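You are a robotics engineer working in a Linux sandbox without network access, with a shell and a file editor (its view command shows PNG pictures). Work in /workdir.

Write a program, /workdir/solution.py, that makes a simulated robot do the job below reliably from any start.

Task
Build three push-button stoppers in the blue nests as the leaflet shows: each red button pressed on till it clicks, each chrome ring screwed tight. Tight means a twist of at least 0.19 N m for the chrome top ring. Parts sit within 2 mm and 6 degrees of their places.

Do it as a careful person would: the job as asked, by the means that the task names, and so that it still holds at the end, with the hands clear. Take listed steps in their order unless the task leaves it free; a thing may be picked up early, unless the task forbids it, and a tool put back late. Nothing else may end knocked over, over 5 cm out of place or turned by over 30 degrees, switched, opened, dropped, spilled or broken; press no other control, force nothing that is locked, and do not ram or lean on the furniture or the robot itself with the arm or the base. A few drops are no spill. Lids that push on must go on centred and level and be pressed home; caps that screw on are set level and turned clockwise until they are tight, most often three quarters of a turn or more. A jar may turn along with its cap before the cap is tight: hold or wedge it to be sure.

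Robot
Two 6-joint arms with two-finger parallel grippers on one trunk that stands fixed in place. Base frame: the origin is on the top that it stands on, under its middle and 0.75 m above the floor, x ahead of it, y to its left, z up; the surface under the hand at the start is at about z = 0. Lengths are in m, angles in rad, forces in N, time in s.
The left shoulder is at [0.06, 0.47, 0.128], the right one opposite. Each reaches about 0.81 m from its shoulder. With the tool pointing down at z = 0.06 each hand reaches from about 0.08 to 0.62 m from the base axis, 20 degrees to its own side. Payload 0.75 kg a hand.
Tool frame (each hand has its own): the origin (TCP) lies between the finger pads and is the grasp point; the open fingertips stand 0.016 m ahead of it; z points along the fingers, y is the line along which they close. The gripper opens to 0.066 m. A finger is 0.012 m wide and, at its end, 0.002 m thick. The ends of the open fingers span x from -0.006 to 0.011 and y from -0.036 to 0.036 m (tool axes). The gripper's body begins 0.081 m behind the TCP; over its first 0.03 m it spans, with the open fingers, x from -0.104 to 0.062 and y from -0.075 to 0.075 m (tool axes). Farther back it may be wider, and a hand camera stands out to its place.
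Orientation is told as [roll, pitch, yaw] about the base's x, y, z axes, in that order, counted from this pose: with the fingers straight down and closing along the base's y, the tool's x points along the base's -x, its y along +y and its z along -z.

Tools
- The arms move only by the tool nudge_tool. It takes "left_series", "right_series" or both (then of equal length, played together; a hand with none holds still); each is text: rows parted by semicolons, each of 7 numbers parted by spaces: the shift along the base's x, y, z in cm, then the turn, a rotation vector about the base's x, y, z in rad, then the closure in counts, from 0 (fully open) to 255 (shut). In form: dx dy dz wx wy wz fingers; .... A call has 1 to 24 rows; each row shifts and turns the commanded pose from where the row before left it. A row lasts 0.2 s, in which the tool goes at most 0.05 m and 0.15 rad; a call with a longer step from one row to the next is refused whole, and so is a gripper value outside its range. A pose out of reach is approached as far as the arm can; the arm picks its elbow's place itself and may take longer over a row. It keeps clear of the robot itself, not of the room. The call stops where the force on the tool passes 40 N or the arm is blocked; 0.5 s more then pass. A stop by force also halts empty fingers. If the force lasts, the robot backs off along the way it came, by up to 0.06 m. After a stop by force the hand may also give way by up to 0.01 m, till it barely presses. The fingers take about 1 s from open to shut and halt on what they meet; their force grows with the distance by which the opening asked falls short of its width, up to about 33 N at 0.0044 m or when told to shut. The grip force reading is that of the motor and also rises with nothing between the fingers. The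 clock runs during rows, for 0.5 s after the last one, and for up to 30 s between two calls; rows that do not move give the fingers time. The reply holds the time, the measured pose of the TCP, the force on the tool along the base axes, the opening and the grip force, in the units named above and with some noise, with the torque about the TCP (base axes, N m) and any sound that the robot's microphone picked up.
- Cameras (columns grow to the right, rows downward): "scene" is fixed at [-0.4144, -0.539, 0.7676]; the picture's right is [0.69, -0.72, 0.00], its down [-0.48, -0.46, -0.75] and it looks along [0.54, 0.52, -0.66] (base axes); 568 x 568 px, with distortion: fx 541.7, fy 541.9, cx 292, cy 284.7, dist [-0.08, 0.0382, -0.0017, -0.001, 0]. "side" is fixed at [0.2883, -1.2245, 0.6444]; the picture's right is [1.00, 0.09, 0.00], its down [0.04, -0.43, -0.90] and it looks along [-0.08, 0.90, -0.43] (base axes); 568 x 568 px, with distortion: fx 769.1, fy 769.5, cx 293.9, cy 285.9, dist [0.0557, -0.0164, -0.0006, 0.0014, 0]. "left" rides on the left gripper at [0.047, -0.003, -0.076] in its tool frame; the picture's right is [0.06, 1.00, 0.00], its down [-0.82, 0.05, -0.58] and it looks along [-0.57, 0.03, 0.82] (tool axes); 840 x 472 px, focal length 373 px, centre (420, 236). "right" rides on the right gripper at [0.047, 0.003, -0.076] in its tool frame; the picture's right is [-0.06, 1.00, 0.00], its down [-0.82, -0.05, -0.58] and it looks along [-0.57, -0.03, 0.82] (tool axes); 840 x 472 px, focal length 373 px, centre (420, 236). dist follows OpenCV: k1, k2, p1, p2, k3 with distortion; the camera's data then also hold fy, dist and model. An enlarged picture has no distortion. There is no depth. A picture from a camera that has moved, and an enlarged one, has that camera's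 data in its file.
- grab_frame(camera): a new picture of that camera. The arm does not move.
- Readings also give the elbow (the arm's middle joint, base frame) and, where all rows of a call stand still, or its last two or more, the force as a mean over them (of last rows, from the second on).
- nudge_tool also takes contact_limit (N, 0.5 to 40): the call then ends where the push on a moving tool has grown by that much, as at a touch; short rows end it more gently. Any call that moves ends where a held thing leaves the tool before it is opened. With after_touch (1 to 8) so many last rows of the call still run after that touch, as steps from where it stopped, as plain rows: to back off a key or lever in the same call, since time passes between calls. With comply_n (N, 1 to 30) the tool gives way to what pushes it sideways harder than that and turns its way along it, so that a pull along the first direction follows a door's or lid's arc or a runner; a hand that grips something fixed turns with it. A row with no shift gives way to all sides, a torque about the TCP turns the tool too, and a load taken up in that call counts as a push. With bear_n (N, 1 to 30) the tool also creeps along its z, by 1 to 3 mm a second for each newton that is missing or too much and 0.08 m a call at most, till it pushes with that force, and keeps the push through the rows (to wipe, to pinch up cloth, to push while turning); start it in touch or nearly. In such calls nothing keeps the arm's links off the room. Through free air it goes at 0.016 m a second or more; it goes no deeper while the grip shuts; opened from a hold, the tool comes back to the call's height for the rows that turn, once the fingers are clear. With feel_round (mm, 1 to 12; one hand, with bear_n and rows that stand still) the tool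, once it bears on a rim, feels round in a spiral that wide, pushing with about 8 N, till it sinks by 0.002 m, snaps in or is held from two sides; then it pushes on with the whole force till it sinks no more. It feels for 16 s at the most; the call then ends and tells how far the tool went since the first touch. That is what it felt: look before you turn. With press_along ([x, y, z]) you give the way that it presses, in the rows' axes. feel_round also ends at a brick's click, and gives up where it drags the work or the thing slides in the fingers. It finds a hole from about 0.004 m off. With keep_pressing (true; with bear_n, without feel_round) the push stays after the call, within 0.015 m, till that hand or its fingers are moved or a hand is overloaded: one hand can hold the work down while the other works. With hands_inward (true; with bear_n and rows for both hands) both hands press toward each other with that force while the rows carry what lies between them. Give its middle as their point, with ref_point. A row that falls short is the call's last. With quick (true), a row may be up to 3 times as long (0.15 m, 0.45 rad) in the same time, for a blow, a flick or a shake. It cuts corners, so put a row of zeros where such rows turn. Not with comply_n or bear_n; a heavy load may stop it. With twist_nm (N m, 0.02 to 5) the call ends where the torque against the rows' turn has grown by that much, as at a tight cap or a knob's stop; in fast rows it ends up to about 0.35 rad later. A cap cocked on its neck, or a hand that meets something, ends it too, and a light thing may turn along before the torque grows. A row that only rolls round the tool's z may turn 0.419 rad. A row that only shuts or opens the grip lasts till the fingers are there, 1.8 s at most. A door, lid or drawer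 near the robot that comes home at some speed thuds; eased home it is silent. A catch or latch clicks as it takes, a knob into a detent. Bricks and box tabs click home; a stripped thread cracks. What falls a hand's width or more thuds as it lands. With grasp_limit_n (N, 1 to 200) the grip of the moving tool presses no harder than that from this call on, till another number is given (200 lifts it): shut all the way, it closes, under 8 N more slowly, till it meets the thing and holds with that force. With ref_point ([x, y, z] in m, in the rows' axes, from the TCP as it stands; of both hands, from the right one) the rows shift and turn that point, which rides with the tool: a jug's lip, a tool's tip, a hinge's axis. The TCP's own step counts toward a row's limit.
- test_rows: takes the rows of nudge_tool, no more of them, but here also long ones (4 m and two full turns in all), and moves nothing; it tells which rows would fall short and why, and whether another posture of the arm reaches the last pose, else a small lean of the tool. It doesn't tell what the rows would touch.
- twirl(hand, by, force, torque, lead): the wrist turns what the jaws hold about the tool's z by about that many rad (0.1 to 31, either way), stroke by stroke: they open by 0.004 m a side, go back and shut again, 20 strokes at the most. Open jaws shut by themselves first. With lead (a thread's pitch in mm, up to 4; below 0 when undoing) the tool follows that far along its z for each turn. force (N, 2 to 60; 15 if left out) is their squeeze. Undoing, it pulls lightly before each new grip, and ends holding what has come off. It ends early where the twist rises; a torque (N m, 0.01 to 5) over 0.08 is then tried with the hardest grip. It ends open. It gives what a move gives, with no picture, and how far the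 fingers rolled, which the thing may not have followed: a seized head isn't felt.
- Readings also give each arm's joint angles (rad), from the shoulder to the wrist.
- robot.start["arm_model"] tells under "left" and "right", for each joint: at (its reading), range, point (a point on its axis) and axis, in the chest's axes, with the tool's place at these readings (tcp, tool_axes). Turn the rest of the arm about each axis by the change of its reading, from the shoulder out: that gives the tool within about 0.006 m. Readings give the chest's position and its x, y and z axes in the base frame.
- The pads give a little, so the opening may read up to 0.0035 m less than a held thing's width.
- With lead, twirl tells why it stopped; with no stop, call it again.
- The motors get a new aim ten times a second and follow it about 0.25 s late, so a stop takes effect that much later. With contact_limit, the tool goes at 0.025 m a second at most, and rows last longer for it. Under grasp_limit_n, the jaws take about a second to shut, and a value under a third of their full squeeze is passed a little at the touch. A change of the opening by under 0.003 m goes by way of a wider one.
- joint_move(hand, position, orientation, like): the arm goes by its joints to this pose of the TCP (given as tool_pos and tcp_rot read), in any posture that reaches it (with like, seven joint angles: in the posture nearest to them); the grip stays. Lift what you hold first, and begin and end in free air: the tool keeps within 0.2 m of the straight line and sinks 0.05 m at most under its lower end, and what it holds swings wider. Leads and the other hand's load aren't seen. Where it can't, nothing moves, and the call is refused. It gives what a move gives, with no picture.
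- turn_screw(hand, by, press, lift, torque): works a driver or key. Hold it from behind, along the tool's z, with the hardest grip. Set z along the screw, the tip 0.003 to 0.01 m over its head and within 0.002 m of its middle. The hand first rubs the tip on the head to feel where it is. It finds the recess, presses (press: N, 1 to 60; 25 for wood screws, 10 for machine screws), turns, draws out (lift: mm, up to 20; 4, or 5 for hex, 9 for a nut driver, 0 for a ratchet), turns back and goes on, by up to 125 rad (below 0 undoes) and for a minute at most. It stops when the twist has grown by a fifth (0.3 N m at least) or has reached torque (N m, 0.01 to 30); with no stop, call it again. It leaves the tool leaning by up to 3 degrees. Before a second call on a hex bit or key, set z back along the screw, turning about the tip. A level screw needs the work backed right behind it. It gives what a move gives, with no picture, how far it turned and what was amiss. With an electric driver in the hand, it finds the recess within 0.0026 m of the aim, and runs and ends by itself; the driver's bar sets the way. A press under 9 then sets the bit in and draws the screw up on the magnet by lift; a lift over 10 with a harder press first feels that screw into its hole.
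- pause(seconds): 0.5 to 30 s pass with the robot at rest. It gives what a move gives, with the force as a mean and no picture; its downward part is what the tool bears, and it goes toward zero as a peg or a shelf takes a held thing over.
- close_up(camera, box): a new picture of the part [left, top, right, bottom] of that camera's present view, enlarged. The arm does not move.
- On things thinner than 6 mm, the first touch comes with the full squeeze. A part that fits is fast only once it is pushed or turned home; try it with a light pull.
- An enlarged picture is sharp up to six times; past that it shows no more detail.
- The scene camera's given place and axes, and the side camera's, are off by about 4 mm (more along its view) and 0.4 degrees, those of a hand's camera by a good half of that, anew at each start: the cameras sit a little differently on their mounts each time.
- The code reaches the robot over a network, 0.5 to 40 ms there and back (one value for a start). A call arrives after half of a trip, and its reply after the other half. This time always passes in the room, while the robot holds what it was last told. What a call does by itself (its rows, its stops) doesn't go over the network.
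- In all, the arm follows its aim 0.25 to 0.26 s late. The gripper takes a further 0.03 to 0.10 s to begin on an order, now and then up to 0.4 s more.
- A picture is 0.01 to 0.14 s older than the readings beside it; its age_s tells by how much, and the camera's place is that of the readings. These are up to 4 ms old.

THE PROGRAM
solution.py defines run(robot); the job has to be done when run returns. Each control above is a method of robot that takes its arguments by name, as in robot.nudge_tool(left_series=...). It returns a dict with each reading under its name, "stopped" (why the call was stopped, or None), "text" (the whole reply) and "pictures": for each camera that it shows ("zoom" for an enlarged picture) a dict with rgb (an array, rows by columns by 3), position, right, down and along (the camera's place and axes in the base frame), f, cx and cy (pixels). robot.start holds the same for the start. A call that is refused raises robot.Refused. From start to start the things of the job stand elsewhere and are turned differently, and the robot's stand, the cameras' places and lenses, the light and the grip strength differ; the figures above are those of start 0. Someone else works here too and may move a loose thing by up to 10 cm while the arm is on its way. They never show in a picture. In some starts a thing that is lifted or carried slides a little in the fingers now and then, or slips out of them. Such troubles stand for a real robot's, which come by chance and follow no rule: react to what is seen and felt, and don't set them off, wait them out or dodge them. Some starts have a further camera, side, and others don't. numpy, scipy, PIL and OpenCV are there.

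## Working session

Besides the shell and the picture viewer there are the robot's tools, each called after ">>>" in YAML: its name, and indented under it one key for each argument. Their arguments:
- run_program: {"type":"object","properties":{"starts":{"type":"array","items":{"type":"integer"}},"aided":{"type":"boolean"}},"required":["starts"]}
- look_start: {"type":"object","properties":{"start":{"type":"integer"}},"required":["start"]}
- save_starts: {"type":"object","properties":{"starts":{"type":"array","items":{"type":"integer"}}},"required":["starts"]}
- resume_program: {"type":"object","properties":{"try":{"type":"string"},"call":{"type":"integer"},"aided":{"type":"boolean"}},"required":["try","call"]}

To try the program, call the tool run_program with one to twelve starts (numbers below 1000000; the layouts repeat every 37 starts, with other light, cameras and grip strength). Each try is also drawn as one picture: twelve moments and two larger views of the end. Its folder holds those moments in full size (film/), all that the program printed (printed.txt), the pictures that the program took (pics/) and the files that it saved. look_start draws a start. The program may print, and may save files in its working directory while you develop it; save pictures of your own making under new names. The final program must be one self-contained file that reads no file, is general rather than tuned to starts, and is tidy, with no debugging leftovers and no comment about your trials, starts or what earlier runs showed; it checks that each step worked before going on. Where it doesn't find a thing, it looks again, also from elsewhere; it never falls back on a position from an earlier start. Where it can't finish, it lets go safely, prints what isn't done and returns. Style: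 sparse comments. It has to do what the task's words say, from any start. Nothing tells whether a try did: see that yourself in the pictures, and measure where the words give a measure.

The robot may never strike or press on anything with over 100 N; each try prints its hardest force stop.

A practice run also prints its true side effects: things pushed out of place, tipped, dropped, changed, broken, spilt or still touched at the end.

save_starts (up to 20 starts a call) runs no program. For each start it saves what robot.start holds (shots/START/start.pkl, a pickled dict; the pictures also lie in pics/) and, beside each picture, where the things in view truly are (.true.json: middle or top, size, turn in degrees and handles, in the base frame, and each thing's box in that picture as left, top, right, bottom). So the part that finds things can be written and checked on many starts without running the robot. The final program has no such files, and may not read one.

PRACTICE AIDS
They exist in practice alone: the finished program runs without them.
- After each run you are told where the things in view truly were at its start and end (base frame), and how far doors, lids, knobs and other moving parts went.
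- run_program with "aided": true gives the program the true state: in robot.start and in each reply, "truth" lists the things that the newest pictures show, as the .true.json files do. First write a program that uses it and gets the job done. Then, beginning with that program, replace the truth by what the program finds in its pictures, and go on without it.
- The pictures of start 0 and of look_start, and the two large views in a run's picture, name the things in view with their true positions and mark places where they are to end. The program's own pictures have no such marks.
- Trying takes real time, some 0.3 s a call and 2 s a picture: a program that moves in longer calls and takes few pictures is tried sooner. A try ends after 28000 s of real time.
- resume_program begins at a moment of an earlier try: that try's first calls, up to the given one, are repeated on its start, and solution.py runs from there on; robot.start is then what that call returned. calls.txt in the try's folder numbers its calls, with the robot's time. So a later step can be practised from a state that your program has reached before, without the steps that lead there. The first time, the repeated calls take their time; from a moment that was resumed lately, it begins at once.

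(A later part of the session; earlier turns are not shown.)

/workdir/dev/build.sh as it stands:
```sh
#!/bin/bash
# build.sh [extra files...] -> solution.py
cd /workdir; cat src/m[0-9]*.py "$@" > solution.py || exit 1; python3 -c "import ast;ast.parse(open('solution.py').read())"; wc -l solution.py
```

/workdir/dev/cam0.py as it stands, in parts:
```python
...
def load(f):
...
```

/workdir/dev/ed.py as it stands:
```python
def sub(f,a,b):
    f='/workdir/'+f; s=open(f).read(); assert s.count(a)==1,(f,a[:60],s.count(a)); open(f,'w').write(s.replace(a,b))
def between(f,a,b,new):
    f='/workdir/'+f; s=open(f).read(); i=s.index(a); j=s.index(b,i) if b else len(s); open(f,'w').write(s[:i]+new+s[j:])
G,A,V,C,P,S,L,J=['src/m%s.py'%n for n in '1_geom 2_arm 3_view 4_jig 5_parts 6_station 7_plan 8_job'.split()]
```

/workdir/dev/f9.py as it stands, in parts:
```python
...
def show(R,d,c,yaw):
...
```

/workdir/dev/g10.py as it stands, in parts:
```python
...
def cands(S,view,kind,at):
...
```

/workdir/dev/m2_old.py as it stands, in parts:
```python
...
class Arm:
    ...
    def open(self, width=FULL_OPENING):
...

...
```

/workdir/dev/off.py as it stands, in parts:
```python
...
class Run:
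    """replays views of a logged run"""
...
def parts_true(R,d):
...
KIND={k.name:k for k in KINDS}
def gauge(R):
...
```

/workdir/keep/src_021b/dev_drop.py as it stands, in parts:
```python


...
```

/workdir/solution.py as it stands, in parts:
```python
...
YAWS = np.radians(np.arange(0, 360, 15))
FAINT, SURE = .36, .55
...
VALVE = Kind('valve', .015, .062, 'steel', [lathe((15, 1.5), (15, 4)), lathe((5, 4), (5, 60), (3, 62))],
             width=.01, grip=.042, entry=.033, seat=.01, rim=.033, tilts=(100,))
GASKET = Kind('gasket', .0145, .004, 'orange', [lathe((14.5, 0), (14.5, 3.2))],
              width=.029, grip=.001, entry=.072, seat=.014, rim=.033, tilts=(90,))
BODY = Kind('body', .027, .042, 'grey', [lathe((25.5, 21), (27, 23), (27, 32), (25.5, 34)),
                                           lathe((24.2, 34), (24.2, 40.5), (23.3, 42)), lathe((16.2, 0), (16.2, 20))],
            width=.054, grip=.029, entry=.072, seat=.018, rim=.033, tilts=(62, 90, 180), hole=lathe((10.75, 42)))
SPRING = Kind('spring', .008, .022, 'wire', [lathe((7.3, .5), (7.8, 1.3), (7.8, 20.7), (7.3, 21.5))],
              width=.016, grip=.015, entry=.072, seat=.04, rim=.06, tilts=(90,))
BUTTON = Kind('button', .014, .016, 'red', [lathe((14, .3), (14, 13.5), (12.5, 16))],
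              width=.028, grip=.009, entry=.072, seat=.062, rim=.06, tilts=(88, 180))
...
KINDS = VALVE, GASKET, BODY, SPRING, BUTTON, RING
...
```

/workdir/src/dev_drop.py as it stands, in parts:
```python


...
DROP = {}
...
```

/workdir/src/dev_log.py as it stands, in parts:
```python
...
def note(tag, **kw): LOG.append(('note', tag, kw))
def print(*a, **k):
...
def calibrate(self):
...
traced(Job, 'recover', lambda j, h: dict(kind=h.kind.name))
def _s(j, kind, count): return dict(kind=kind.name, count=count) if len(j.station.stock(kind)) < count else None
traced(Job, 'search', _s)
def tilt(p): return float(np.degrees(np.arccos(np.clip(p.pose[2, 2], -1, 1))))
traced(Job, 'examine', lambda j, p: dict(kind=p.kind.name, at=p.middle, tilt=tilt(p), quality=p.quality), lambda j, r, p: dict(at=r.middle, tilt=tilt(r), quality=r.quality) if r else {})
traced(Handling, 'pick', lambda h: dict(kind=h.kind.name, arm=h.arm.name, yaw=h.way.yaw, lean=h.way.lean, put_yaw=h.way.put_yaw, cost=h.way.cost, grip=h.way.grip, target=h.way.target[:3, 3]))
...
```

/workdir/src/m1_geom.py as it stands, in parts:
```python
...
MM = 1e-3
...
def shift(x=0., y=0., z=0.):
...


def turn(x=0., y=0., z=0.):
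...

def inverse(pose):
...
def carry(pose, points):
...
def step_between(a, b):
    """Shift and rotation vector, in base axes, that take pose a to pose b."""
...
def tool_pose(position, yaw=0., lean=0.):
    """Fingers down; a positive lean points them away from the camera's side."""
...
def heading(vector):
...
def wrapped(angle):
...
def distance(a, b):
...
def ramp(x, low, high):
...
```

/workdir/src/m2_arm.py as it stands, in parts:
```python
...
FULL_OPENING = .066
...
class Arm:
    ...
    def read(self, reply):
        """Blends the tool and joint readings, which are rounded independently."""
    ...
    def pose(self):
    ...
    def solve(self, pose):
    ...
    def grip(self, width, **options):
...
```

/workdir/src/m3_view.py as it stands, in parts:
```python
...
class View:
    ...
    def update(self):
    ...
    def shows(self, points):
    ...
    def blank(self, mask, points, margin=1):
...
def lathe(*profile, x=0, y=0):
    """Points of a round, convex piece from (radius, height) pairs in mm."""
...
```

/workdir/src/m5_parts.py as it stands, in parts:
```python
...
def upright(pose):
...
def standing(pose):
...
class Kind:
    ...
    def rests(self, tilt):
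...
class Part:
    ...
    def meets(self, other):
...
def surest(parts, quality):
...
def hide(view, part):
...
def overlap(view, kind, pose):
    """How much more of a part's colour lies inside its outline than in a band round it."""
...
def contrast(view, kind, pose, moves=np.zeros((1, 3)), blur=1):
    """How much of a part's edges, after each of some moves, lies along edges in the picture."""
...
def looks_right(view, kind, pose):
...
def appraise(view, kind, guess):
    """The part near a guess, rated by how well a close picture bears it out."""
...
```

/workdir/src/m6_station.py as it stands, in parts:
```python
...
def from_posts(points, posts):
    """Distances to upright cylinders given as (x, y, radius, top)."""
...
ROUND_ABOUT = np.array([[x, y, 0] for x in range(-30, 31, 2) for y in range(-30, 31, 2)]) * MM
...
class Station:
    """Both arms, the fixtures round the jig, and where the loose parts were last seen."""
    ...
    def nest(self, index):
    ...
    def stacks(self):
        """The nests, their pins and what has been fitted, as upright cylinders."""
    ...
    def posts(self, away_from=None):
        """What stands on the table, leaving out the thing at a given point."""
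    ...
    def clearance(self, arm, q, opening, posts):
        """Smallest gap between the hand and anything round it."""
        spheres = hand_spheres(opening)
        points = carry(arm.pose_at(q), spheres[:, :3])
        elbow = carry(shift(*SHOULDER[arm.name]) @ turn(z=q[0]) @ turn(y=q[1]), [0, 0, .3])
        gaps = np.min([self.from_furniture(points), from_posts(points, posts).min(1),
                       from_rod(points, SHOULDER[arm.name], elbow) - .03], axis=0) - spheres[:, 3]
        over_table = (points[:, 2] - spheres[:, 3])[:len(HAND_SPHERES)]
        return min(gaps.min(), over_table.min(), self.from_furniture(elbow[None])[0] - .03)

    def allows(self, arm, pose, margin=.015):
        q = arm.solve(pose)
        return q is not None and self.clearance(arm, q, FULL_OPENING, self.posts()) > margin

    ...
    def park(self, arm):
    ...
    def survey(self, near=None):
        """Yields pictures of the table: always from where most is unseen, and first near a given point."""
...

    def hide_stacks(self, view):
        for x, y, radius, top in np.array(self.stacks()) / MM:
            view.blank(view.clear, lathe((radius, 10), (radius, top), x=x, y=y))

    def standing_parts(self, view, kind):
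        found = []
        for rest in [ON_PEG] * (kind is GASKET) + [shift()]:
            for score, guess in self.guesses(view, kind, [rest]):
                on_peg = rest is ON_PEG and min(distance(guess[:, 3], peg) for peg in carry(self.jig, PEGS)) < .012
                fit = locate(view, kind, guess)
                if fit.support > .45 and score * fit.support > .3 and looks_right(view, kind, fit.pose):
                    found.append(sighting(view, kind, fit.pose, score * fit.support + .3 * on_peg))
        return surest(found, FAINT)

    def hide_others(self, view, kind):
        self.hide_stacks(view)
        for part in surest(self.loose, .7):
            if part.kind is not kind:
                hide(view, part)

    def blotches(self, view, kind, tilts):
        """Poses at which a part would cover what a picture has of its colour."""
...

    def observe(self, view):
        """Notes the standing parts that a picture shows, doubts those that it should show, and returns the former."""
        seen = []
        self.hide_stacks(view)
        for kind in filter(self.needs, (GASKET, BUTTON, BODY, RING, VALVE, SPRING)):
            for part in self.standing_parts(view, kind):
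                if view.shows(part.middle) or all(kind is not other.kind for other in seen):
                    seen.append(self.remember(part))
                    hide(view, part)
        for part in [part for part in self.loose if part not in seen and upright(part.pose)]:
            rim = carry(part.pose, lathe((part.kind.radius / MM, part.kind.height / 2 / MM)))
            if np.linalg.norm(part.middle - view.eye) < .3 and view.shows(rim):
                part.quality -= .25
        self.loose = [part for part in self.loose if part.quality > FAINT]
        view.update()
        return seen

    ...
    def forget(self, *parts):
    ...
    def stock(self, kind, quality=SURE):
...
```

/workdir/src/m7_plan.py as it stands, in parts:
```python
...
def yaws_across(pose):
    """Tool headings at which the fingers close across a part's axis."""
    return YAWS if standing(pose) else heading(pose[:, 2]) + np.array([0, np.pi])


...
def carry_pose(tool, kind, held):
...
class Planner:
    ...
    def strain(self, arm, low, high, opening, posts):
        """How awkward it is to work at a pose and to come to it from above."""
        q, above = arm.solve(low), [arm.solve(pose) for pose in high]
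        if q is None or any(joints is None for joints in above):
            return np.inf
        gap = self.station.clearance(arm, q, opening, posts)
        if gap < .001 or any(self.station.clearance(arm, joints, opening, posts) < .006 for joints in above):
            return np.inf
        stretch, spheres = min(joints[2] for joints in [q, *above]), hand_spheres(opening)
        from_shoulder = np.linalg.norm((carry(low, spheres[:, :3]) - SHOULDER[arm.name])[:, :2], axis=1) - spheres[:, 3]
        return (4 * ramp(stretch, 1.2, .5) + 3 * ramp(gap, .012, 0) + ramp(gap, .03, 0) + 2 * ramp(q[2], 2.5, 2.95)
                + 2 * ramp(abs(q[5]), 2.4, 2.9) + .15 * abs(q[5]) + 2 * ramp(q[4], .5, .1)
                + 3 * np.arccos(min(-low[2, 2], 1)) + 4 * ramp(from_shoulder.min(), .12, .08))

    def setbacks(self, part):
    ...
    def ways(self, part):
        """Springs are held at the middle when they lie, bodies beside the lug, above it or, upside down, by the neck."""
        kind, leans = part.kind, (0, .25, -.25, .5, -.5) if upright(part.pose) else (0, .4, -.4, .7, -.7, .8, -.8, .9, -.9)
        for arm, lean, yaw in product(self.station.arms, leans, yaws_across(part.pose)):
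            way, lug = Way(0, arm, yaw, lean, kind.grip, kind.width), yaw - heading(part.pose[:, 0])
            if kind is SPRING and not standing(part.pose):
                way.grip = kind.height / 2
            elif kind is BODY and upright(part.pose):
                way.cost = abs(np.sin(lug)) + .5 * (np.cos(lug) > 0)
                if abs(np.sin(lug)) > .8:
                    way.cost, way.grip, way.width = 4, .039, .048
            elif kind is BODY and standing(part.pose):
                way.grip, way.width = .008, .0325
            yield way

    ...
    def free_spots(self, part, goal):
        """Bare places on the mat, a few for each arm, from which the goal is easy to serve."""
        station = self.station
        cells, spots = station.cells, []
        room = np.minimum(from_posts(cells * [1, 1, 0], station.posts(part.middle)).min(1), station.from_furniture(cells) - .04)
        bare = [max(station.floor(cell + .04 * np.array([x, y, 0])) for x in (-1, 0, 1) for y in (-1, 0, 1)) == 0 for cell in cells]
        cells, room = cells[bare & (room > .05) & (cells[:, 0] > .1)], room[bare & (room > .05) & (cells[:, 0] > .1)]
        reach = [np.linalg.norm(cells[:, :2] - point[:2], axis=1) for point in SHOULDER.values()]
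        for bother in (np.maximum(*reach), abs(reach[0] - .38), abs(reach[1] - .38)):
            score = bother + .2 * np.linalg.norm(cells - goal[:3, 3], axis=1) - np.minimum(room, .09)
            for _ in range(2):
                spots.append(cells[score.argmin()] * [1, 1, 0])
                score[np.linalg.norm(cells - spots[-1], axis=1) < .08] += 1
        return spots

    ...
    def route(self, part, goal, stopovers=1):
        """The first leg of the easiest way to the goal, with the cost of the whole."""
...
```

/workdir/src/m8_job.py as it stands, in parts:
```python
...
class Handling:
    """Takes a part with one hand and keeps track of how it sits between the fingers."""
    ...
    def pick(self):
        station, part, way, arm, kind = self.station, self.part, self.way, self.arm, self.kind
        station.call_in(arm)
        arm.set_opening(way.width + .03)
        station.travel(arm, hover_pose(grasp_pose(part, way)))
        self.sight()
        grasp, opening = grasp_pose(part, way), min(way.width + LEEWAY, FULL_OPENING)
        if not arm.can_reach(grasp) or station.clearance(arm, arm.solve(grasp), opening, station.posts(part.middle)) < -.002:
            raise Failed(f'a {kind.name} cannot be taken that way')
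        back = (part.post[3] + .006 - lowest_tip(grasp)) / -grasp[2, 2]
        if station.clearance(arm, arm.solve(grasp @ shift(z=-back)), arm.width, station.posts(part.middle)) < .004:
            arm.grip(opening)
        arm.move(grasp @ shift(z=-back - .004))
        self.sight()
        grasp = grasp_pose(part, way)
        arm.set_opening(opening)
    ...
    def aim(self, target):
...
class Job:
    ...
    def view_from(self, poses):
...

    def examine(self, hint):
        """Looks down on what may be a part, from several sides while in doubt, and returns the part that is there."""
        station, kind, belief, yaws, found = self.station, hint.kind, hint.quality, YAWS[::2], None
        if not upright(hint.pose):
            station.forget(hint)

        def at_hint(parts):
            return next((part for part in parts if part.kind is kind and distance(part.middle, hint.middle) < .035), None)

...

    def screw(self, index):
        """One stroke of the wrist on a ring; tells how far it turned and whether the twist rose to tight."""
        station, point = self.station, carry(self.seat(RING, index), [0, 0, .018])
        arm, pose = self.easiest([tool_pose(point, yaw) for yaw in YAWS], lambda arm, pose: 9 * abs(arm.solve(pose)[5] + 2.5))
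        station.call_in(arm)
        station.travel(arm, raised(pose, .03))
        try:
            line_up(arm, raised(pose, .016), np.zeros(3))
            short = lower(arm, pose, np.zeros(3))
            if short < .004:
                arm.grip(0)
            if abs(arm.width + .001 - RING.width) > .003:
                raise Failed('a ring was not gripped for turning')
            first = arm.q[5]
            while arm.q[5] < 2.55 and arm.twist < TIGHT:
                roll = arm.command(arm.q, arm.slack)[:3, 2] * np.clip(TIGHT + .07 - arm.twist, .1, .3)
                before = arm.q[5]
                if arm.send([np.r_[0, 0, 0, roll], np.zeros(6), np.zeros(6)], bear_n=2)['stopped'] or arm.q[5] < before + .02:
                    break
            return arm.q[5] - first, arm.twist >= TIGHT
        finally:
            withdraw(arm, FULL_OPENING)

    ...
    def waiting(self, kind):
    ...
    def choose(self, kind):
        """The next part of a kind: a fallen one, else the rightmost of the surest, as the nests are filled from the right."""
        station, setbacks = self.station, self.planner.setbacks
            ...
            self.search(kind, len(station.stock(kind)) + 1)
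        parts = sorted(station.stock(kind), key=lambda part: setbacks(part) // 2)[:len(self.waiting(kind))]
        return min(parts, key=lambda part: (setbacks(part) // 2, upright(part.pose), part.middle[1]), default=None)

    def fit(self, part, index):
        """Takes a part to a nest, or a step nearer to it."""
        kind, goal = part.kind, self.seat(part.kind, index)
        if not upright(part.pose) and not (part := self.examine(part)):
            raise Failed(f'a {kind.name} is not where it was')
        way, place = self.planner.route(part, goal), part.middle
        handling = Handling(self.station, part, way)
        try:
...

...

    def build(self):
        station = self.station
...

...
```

```bash
cd /workdir && cat > /tmp/e2.py <<'E'
exec(open('/workdir/dev/ed.py').read())
between(S,'    def hide_stacks(','    def standing_parts(','''    def hide_known(self, view, parts=()):
        """Masks the stacks and some loose parts until the view's next update."""
        for x, y, radius, top in np.array(self.stacks()) / MM:
            view.blank(view.clear, lathe((radius, 10), (radius, top), x=x, y=y))
        for part in parts:
            hide(view, part)

''')
between(S,'    def hide_others(','    def observe(','''    def blotches(self, view, kind):
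        """Poses at which a fallen part would cover what a picture has of its colour."""
        return surest([Part(kind, guess, overlap(view, kind, guess)) for tilt in kind.tilts
                       for _, guess in self.guesses(view, kind, kind.rests(tilt))], FAINT)

    def part_at(self, view, kind, point, seen):
        """The part, standing or fallen, that a picture from above shows best near a point."""
        if kind is SPRING:
            guesses = [part for part in self.blotches(view, kind) if distance(part.middle, point) < .04]
        else:
            guesses, floors = [], {self.floor(point + step) for step in ROUND_ABOUT[::16]}
            for floor, tilt in product(floors, (0, *kind.tilts)):
                for rest in kind.rests(tilt):
                    guess = shift(*point[:2], floor) @ rest
                    scores = contrast(view, kind, guess, ROUND_ABOUT, 2)
                    guesses.append(Part(kind, shift(*ROUND_ABOUT[scores.argmax()]) @ guess, scores.max()))
        parts = [appraise(view, kind, guess.pose) for guess in seen + surest(guesses, 0)[:10]]
        return max(parts, key=lambda part: part.quality, default=Part(kind, shift(*point)))

    def leads(self, kind, known, near):
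        """Yields what may be further parts of a kind, and at last places on the plate, where pale parts hardly show."""
        for view in self.survey(near):
            fresh = [part for part in self.stock(kind, 0) if part not in known]
            self.forget(*fresh)
            self.hide_known(view, surest(self.loose, .7))
            yield from fresh + [part for part in self.blotches(view, kind) if looks_right(view, kind, part.pose)]
        for x, y in product((-.035, .025), (-.12, -.06, 0, .06, .12)):
            yield Part(kind, self.jig @ shift(x, y, .01))

''')
sub(S,"        self.hide_stacks(view)\n        for kind in filter","        self.hide_known(view)\n        for kind in filter")
between(J,'    def examine(','    def screw(','''    def examine(self, hint, enough=CLEAR):
        """Looks down on what may be a part, from several sides while in doubt, and returns the part that is there."""
        station, kind, belief, yaws, found = self.station, hint.kind, hint.quality, YAWS[::2], None
        others = [part for part in surest(station.loose, .7) if not part.meets(hint)]
        if not upright(hint.pose):
            station.forget(hint)
        for _ in range(3):
            try:
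                view = self.view_from([tool_pose(hint.middle, yaw, lean) @ shift(z=-.11) for yaw in yaws for lean in (0, .3, -.3)])
            except Failed:
                break
            seen = [part for part in surest(station.observe(view), .45) if part.kind is kind and part not in others
                    and upright(part.pose) and distance(part.middle, hint.middle) < .035]
            station.hide_known(view, others)
            best = station.part_at(view, kind, hint.middle, seen)
            if best.quality > enough and not (seen and upright(best.pose)):
                found = best
            elif seen:
                found = seen[0]
            belief = max(belief - .25, best.quality - .15)
            if (found.lug_seen or kind is not BODY or not upright(found.pose)) if found else belief < FAINT:
                break
            yaws = yaws[abs(wrapped(yaws - heading(-view.tool[:, 0]))) > 1]
        station.forget(hint, *(part for part in station.loose if found and part.meets(found) and part not in others))
        if found:
            found.quality = max(found.quality, CLEAR)
            station.loose.append(found)
        return found

    def search(self, kind, count, enough=CLEAR):
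        """Looks over the table till so many parts of a kind are known, and tells whether they are."""
        known, examined = self.station.stock(kind), []
        leads = self.station.leads(kind, known, self.trouble_spot)
        while len(known) < count and (lead := next(leads, None)):
            if not any(lead.meets(old) for old in known + examined):
                examined.append(lead)
                part = self.examine(lead, enough)
                known += [part] if part and not any(part.meets(old) for old in known) else []
        return len(known) >= count

''')
sub(J,'''        for _ in range(2):
            self.search(kind, 1)
''','''        for enough in (CLEAR, SURE):
            self.search(kind, 1, enough)
''')
sub(J,"not (part := self.examine(part)):","not (part := self.examine(part, SURE)):")
sub(J,'''            self.examine(part)
            return
''','''            self.examine(part, SURE)
            return
''')
E
python3 /tmp/e2.py; cat > dev/g14.py <<'E'
# recall of survey leads for fallen parts
exec(open('/workdir/dev/off.py').read())
from multiprocessing import Pool
import time,collections
def work(job):
    name,items=job; R=Run(name); out=[]
    for o in items:
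        v=R.view(o['n']); R.S.fitted[:]=o['fitted']; k=KIND[o['kind']]; t=time.time(); G=gauge(R)
        d=[d for d in R.views if d['n']==o['n']][0]
        others=[Part(kk,shift(*carry(G,c)-[0,0,kk.height/2])) for kk,c,oo in parts_true(R,d) if oo.get('tilt',0)<5 and c[2]<.04]
        R.S.hide_known(v,others)
        if not v.shows(o['c']): continue
        L=[p for p in R.S.blotches(v,k) if looks_right(v,k,p.pose)]; U=[]
        for p in L:
            if not any(p.meets(u) for u in U): U.append(p)
        hit=[p.quality for p in U if distance(p.middle,o['c'])<.025]
        out.append((o,max(hit,default=0),[p.quality for p in U if distance(p.middle,o['c'])>=.04],time.time()-t))
    return out
if __name__=='__main__':
    F=pickle.load(open('/workdir/dev/fallen.pkl','rb')); U={}; jobs={}
    for o in F:
        if not o['over'] and o['kind']!='ring' and o['r']>.17: U.setdefault(o['key'],[]).append(o)
    for u in U.values():
        for o in u[:2]: jobs.setdefault(o['run'],[]).append(o)
    D=sum(Pool(2).map(work,list(jobs.items()),1),[]); pickle.dump(D,open('/workdir/dev/leads.pkl','wb'))
    for k in KINDS[:5]:
        E=[x for x in D if x[0]['kind']==k.name]
        print(k.name,len(E),'hit',np.round(np.percentile([x[1] for x in E],[10,25,50,90])*100),'missed',sum(x[1]==0 for x in E),'ghosts/view',[round(np.mean([sum(g>t for g in x[2]) for x in E]),2) for t in (.36,.45,.55)],'t',round(np.mean([x[3] for x in E]),1))
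        print('   ',' '.join(f"{x[0]['run'][1:3]}_{x[0]['run'][9:]}:{x[0]['n']}/t{x[0]['tilt']}/r{x[0]['r']:.2f}" for x in E if x[1]==0))
E
time python3 dev/g14.py
```

```text
valve 34 hit [ 0. 49. 66. 78.] missed 5 ghosts/view [np.float64(3.38), np.float64(0.74), np.float64(0.26)] t 2.0
    19_0:146/t100/r0.29 19_3:356/t94/r0.30 20_1:553/t100/r0.31 20_2:155/t90/r0.30 20_6:675/t110/r0.39
gasket 10 hit [62. 69. 76. 82.] missed 0 ghosts/view [np.float64(0.3), np.float64(0.3), np.float64(0.2)] t 0.9
    
body 31 hit [56. 60. 69. 80.] missed 1 ghosts/view [np.float64(0.48), np.float64(0.23), np.float64(0.1)] t 3.5
    20_6:671/t62/r0.37
spring 29 hit [ 0. 52. 60. 74.] missed 5 ghosts/view [np.float64(1.59), np.float64(0.72), np.float64(0.24)] t 0.9
    19_14:456/t90/r0.28 19_19:266/t90/r0.30 20_18:5/t90/r0.35 20_18:879/t90/r0.34 21_55:5/t90/r0.35
button 11 hit [67. 78. 85. 89.] missed 0 ghosts/view [np.float64(0.18), np.float64(0.18), np.float64(0.18)] t 0.3
    
real	1m55.138s
user	3m41.761s
sys	0m2.463s
```

```bash
cd /workdir && cat > /tmp/e3.py <<'E'
exec(open('/workdir/dev/ed.py').read())
sub(S,"def leads(self, kind, known, near):","def leads(self, kind, known, near, quality):")
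sub(S,"[part for part in self.blotches(view, kind) if looks_right(view, kind, part.pose)]","[part for part in surest(self.blotches(view, kind), quality) if looks_right(view, kind, part.pose)]")
sub(J,"self.station.leads(kind, known, self.trouble_spot)","self.station.leads(kind, known, self.trouble_spot, enough - .2)")
E
python3 /tmp/e3.py; cat dev/pl2.py; python3 - <<'E'
import pickle,numpy as np
np.set_printoptions(precision=0,suppress=True)
F=pickle.load(open('/workdir/dev/fallen.pkl','rb')); U={o['key']:o for o in F}
for o in U.values():
    j=o['jig']*1e3
    if abs(j[0])<85 and abs(j[1])<160: print(o['run'],o['n'],o['kind'],j,o['tilt'],o['yaw'],o['fitted'])
print(len(U))
E
```

```text
exec(open('/workdir/dev/off.py').read())
import time
from multiprocessing import Pool
def case(seed):
    rng=np.random.default_rng(seed); R=Run(f'018_start{8+seed%12}'); S=R.S; P=Planner(S)
    kind=[VALVE,GASKET,BODY,SPRING,BUTTON][seed%5]; level=KINDS.index(kind)
    st=[l[2] for l in R.log if l[:2]==('note','fit') and l[2]['kind']==kind.name][0]['state']
    S.fitted[:]=st['fitted']; S.loose=[Part(KIND[n],*x) for n,*x in st['loose']]
    old=S.stock(kind)[0]; S.loose.remove(old); G=S.nest(0)@shift(z=kind.seat)@turn(z=np.pi)
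    while True:
        xy=old.middle+(G[:3,3]-old.middle)*rng.uniform()+rng.normal(0,.05,3); xy[2]=0
        if from_posts(xy[None],S.posts()).min()>.03 and S.from_furniture(xy[None])[0]>.03: break
    tilt=rng.choice(kind.tilts); p=Part(kind,shift(*xy[:2],S.floor(xy))@kind.rest(tilt,rng.uniform(0,7)),1); S.loose.append(p)
    s=f'{kind.name} {tilt} at {(xy[:2]*1000).round()}'
    for leg in range(6):
        t=time.time(); w=P.route(p,G)
        if w.arm is None: s+=' STUCK'; break
        s+=f' | {w.arm.name[0]} c{w.cost:.0f} l{w.lean}'
        if w.target is G: s+=' goal'; break
        p.pose=w.target; s+=f' ->{np.degrees(np.arccos(w.target[2,2])):.0f} {time.time()-t:.0f}s'
    return s
for s in sorted(Pool(2).map(case,range(int(sys.argv[1])))): print(s)
019_start12 383 ring [  62. -130.   29.] 90 145.0 [0, 0, 0]
019_start14 399 button [  81. -129.   14.] 89 36.0 [0, 0, 0]
019_start14 488 button [ 81. -60.   8.] 180 77.0 [0, 0, 0]
019_start19 371 valve [ 71. 125.  10.] 100 134.0 [0, 0, 0]
019_start5 411 valve [72. 45. 10.] 100 144.0 [0, 0, 0]
019_start5 411 body [ 84. -48.  21.] 62 -58.0 [0, 0, 0]
020_start18 887 spring [  40. -159.    8.] 90 0.0 [4, 3, 3]
020_start18 402 valve [ 69. 135.  10.] 100 119.0 [1, 1, 0]
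020_start18 1052 spring [ -11. -145.    8.] 90 -90.0 [4, 4, 3]
020_start18 1175 spring [ -10. -143.    8.] 90 -92.0 [5, 5, 3]
020_start2 1538 valve [ 21. -51.  15.] 90 97.0 [1, 1, 0]
020_start4 165 valve [50. 49. 15.] 90 -33.0 [1, 1, 0]
020_start4 800 body [-80.  30.  27.] 167 -91.0 [3, 3, 2]
020_start6 1602 valve [ 69. -59.  15.] 110 88.0 [4, 3, 2]
020_start6 1602 gasket [ 50. -60.  21.] 125 83.0 [4, 3, 2]
020_start6 1602 body [ 62. -22.  27.] 62 -96.0 [4, 3, 2]
021_start39 827 valve [31. 41. 15.] 90 -106.0 [6, 5, 0]
021_start40 868 spring [ 56. -56.   8.] 90 11.0 [5, 4, 3]
021_start41 908 body [-73. 152.  21.] 62 41.0 [6, 5, 2]
021_start44 904 gasket [ -4. 117.  24.] 110 12.0 [6, 5, 1]
021_start44 689 spring [ -25. -148.    8.] 90 -165.0 [3, 3, 1]
021_start55 657 spring [  39. -159.    8.] 90 -1.0 [4, 4, 3]
110
```

```bash
cd /workdir && cat > dev/pl3.py <<'E'
# fallen parts touching things near the jig: how many are stuck
exec(open('/workdir/dev/off.py').read())
import time,collections
from multiprocessing import Pool
if len(sys.argv)>2: exec(open(sys.argv[2]).read())
def case(seed):
    rng=np.random.default_rng(seed); R=Run(f'018_start{8+seed%12}'); S=R.S; P=Planner(S)
    kind=[VALVE,GASKET,BODY,SPRING,BUTTON][seed%5]
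    st=[l[2] for l in R.log if l[:2]==('note','fit') and l[2]['kind']==kind.name][rng.integers(3)]['state']
    S.fitted[:]=st['fitted']; S.loose=[Part(KIND[n],*x) for n,*x in st['loose']]
    old=S.stock(kind)[0]; S.loose.remove(old); G=S.nest(S.fitted.index(min(S.fitted)))@shift(z=kind.seat)@turn(z=np.pi)
    while True:
        xy=carry(S.jig,[rng.uniform(-.1,.1),rng.uniform(-.18,.18),0])
        tilt=rng.choice((0,*kind.tilts)); p=Part(kind,shift(*xy[:2],S.floor(xy))@kind.rest(tilt,rng.uniform(0,7)),1,True)
        pts=carry(p.pose,np.vstack([*kind.pieces,*[np.linspace(c[0],c[-48],8) for c in kind.pieces]])); gap=from_posts(pts,S.posts()).min()
        if 0<gap<.015 and all(S.floor(x)<=x[2]+.001 for x in pts): break
    S.loose.append(p); s=''; t=time.time()
    for leg in range(6):
        w=P.route(p,G)
        if w.arm is None: s+=' STUCK'; break
        s+=f' | {w.arm.name[0]} c{w.cost:.0f} l{w.lean}'
        if w.target is G: s+=' goal'; break
        p.pose=w.target; s+=f' ->{np.degrees(np.arccos(w.target[2,2])):.0f}'
    return kind.name,int(tilt),s,carry(inverse(S.jig),xy),gap,time.time()-t
D=Pool(2).map(case,range(int(sys.argv[1])),1); C=collections.defaultdict(list)
for k,t,s,xy,gap,dt in D: C[k,t>0].append('goal' in s)
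print({f'{k}{"F" if t else ""}':f'{sum(v)}/{len(v)}' for (k,t),v in sorted(C.items())},sum('goal' in d[2] for d in D),'max time',round(max(d[5] for d in D)))
print(' ; '.join(f'{k} {t} {(xy[:2]*1e3).round()} g{gap*1e3:.0f}{s}' for k,t,s,xy,gap,dt in sorted(D,key=lambda d:d[:2]) if 'goal' not in s))
E
time python3 dev/pl3.py 100
```

```text
{'body': '1/1', 'bodyF': '13/19', 'button': '6/6', 'buttonF': '9/14', 'gasket': '6/6', 'gasketF': '6/14', 'spring': '13/14', 'springF': '4/6', 'valve': '7/7', 'valveF': '11/13'} 76 max time 21
body 90 [ 40. 163.] g10 STUCK ; body 166 [-57. -41.] g13 STUCK ; body 166 [ 93. -65.] g1 STUCK ; body 166 [ 10. 169.] g15 STUCK ; body 166 [ -3. 162.] g15 STUCK ; body 166 [  71. -102.] g8 STUCK ; button 88 [ -9. 126.] g0 STUCK ; button 88 [ 19. -39.] g1 STUCK ; button 88 [  26. -119.] g2 STUCK ; button 88 [-31. -54.] g3 STUCK ; button 88 [-55.  85.] g7 STUCK ; gasket 20 [-96. 123.] g12 STUCK ; gasket 20 [ 70. -54.] g10 STUCK ; gasket 42 [ -5. 126.] g0 STUCK ; gasket 65 [-31. -47.] g13 STUCK ; gasket 65 [ -53. -156.] g10 STUCK ; gasket 65 [-45. -57.] g6 STUCK ; gasket 90 [-38. -28.] g2 STUCK ; gasket 90 [  40. -100.] g2 STUCK ; spring 0 [-26.  25.] g1 STUCK ; spring 90 [-46.  11.] g5 STUCK ; spring 90 [25. 50.] g5 STUCK ; valve 87 [  74. -101.] g6 STUCK ; valve 100 [ -46. -165.] g14 STUCK
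real	1m33.377s
user	3m3.104s
sys	0m0.506s
```

```bash
cd /workdir && cat > /tmp/e4.py <<'E'
exec(open('/workdir/dev/ed.py').read())
sub(L,"    return YAWS if standing(pose) else heading","    return YAWS if abs(pose[2, 2]) > .9 else heading")
sub(L,"elif kind is BODY and standing(part.pose):","elif kind is BODY and part.pose[2, 2] < -.9:")
sub(L,"        if gap < .001 or any(","        if gap < -.003 or any(")
sub(L,"3 * ramp(gap, .012, 0) + ramp(gap, .03, 0) + 2 * ramp(q[2], 2.5, 2.95)\n                + 2 * ramp(abs(q[5]), 2.4, 2.9)","20 * ramp(gap, .001, -.003) + 3 * ramp(gap, .012, 0) + ramp(gap, .03, 0)\n                + 2 * ramp(q[2], 2.5, 2.95) + 2 * ramp(abs(q[5]), 2.4, 2.9)")
E
python3 /tmp/e4.py; time python3 dev/pl3.py 100; echo 'LEEWAY=.007' > /tmp/x.py;  python3 dev/pl3.py 100 /tmp/x.py
```

```text
{'body': '1/1', 'bodyF': '18/19', 'button': '6/6', 'buttonF': '10/14', 'gasket': '6/6', 'gasketF': '10/14', 'spring': '14/14', 'springF': '4/6', 'valve': '7/7', 'valveF': '12/13'} 88 max time 29
body 90 [ 40. 163.] g10 STUCK ; button 88 [ -9. 126.] g0 STUCK ; button 88 [  26. -119.] g2 STUCK ; button 88 [-31. -54.] g3 STUCK ; button 88 [-55.  85.] g7 STUCK ; gasket 42 [ -5. 126.] g0 STUCK ; gasket 65 [-31. -47.] g13 STUCK ; gasket 90 [-38. -28.] g2 STUCK ; gasket 90 [  40. -100.] g2 STUCK ; spring 90 [-46.  11.] g5 STUCK ; spring 90 [25. 50.] g5 STUCK ; valve 87 [  74. -101.] g6 STUCK
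{'body': '1/1', 'bodyF': '19/19', 'button': '6/6', 'buttonF': '10/14', 'gasket': '6/6', 'gasketF': '10/14', 'spring': '14/14', 'springF': '4/6', 'valve': '7/7', 'valveF': '12/13'} 89 max time 29
button 88 [ -9. 126.] g0 STUCK ; button 88 [  26. -119.] g2 STUCK ; button 88 [-31. -54.] g3 STUCK ; button 88 [-55.  85.] g7 STUCK ; gasket 42 [ -5. 126.] g0 STUCK ; gasket 65 [-31. -47.] g13 STUCK ; gasket 90 [-38. -28.] g2 STUCK ; gasket 90 [  40. -100.] g2 STUCK ; spring 90 [-46.  11.] g5 STUCK ; spring 90 [25. 50.] g5 STUCK ; valve 87 [  74. -101.] g6 STUCK
real	3m4.895s
user	6m0.474s
sys	0m0.625s
```

```bash
cd /workdir && cat > /tmp/e5.py <<'E'
exec(open('/workdir/dev/ed.py').read())
sub(S,'''        """Smallest gap between the hand and anything round it."""
''','''        """Smallest gap between the hand and anything round it."""
        if q is None:
            return -np.inf
''')
sub(S,'''        q = arm.solve(pose)
        return q is not None and self.clearance(arm, q, FULL_OPENING, self.posts()) > margin''','''        return self.clearance(arm, arm.solve(pose), FULL_OPENING, self.posts()) > margin''')
sub(J,"station.posts(part.middle)) < -.002:","station.posts(part.middle)) < -.005:")
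sub(J,'''        parts = sorted(station.stock(kind), key=lambda part: setbacks(part) // 2)[:len(self.waiting(kind))]
''','''        parts = [part for part in station.stock(kind) if setbacks(part) < 6]
        parts = sorted(parts, key=lambda part: setbacks(part) // 2)[:len(self.waiting(kind))]
''')
between(J,'    def build(self):',None,'''    def fit_all(self, kind):
        for _ in range(20):
            try:
                if not self.waiting(kind) or not (part := self.choose(kind)):
                    return
                self.fit(part, self.waiting(kind)[0])
            except Failed as trouble:
                print(trouble)

    def build(self):
        """A second round takes up any part that was hidden or boxed in by others in the first."""
        station = self.station
        station.calibrate()
        for _ in station.survey():
            if all(len(station.stock(kind)) >= 3 for kind in KINDS):
                break
        for _ in range(2):
            for kind in KINDS:
                self.fit_all(kind)
            self.planner.tried.clear()

    def clear_hands(self):
        for arm in self.station.arms:
            arm.grip(FULL_OPENING)
            self.station.park(arm)

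    def report(self):
        for index, count in enumerate(self.fitted):
            if count < len(KINDS):
                print(f'Not done: stopper {index + 1} lacks its', ', '.join(kind.name for kind in KINDS[count:]))
            elif not self.tight[index]:
                print(f'Not done: the ring of stopper {index + 1} is not screwed down tight')


def run(robot):
    job = Job(robot)
    for stage in (job.build, job.clear_hands):
        try:
            stage()
        except (Failed, robot.Refused) as trouble:
            print(f'Giving up: {trouble}')
    job.report()
''')
sub('src/dev_log.py',"def _s(j, kind, count):","def _s(j, kind, count, enough=0):")
sub('src/dev_log.py',"lambda j, p: dict(kind=p.kind.name, at=p.middle, tilt=tilt(p), quality=p.quality), lambda j, r, p:","lambda j, p, e=0: dict(kind=p.kind.name, at=p.middle, tilt=tilt(p), quality=p.quality), lambda j, r, p, e=0:")
open('/workdir/src/dev_log.py','a').write('''_part_at = Station.part_at
def part_at(self, view, kind, point, seen):
    r = _part_at(self, view, kind, point, seen); note('part_at', at=r.middle, tilt=tilt(r), quality=float(r.quality), seen=len(seen)); return r
Station.part_at = part_at
''')
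E
python3 /tmp/e5.py; cat > src/dev_fault.py <<'E'


# ---- fault injection: two kinds are dropped once each, in the lift or on the way
PLAN = []
_pick = Handling.pick
def pick(self):
    if not PLAN:
        rng = np.random.default_rng(int(abs(self.arm.q).sum() * 1e7))
        PLAN.extend([rng, {KINDS[k]: rng.integers(3) for k in rng.choice(6, 2, replace=False, p=[.17, .14, .3, .17, .14, .08])}])
    DROP.clear(); rng, kinds = PLAN; self.doomed = False
    if self.kind in kinds:
        kinds[self.kind] -= 1
        if kinds[self.kind] < 0:
            del kinds[self.kind]; builtins.print('drop', self.kind.name, end=' ')
            if rng.uniform() < .5: DROP[self.arm.name] = int(rng.integers(6, 9))
            else: self.doomed = True
    try: return _pick(self)
    finally: self.doomed |= bool(DROP); DROP.clear()
Handling.pick = pick
_bring = Handling.bring
def bring(self, target, height):
    if self.doomed:
        self.doomed = False
        rows = np.linalg.norm(step_between(self.arm.pose, carry_pose(self.aim(target), self.kind, self.held))[:3]) / .036
        DROP[self.arm.name] = int(PLAN[0].uniform(0, rows + 1))
    try: return _bring(self, target, height)
    finally: DROP.clear()
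Handling.bring = bring
E
cat > dev/g15.py <<'E'
# part_at on cached overhead views, through the real code
exec(open('/workdir/dev/off.py').read())
import time
D=pickle.load(open('/workdir/dev/cands.pkl','rb')); tl=lambda p: np.degrees(np.arccos(p[2,2].clip(-1,1)))
for o,C in D[::14]:
    R=Run(o['run']); v=R.view(o['n']); R.S.fitted[:]=o['fitted']; k=KIND[o['kind']]; t=time.time()
    seen=[p for p in surest(R.S.observe(v),.45) if p.kind is k and distance(p.middle,o['c'])<.035]
    R.S.hide_known(v); p=R.S.part_at(v,k,o['c'],seen)
    print(o['kind'],o['cls'],o['tilt'],round(tl(p.pose)),round(p.quality,2),len(seen),round(distance(p.middle,o['c'])*1e3),round(time.time()-t,1))
E
python3 dev/g15.py; dev/build.sh src/dev_log.py src/dev_drop.py src/dev_fault.py
```

```text
button fallen 180 180 0.93 0 1 1.0
body fallen 180 180 0.79 0 5 2.6
body fallen 180 180 0.79 0 4 2.9
spring fallen 90 90 0.82 0 5 1.5
body fallen 90 90 0.72 0 2 2.3
spring fallen 90 90 0.69 0 1 1.6
button fallen 180 180 0.96 0 1 0.6
body fallen 62 62 0.71 0 3 2.4
spring ghost -1 90 0.33 0 33 1.2
spring ghost -1 0 0 0 0 1.5
body fallen 90 88 0.76 0 1 3.0
body fallen 62 61 0.65 0 2 4.6
spring ghost -1 0 0 0 0 0.7
valve fallen 90 87 0.88 0 1 2.2
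body fallen 180 177 0.72 0 4 2.3
body standing 0 0 0.82 1 4 2.6
body fallen 62 61 0.76 0 4 2.3
body fallen 62 60 0.63 0 5 3.3
valve fallen 100 96 0.97 0 1 1.8
body standing 0 0 1.01 1 4 3.3
body standing 0 0 1.08 1 6 3.3
body standing 0 0 1.05 1 3 3.6
valve standing 0 0 0.93 1 3 1.3
spring ghost -1 90 0 0 5 0.9
button ghost -1 0 1.03 1 1 1.1
1936 solution.py
```

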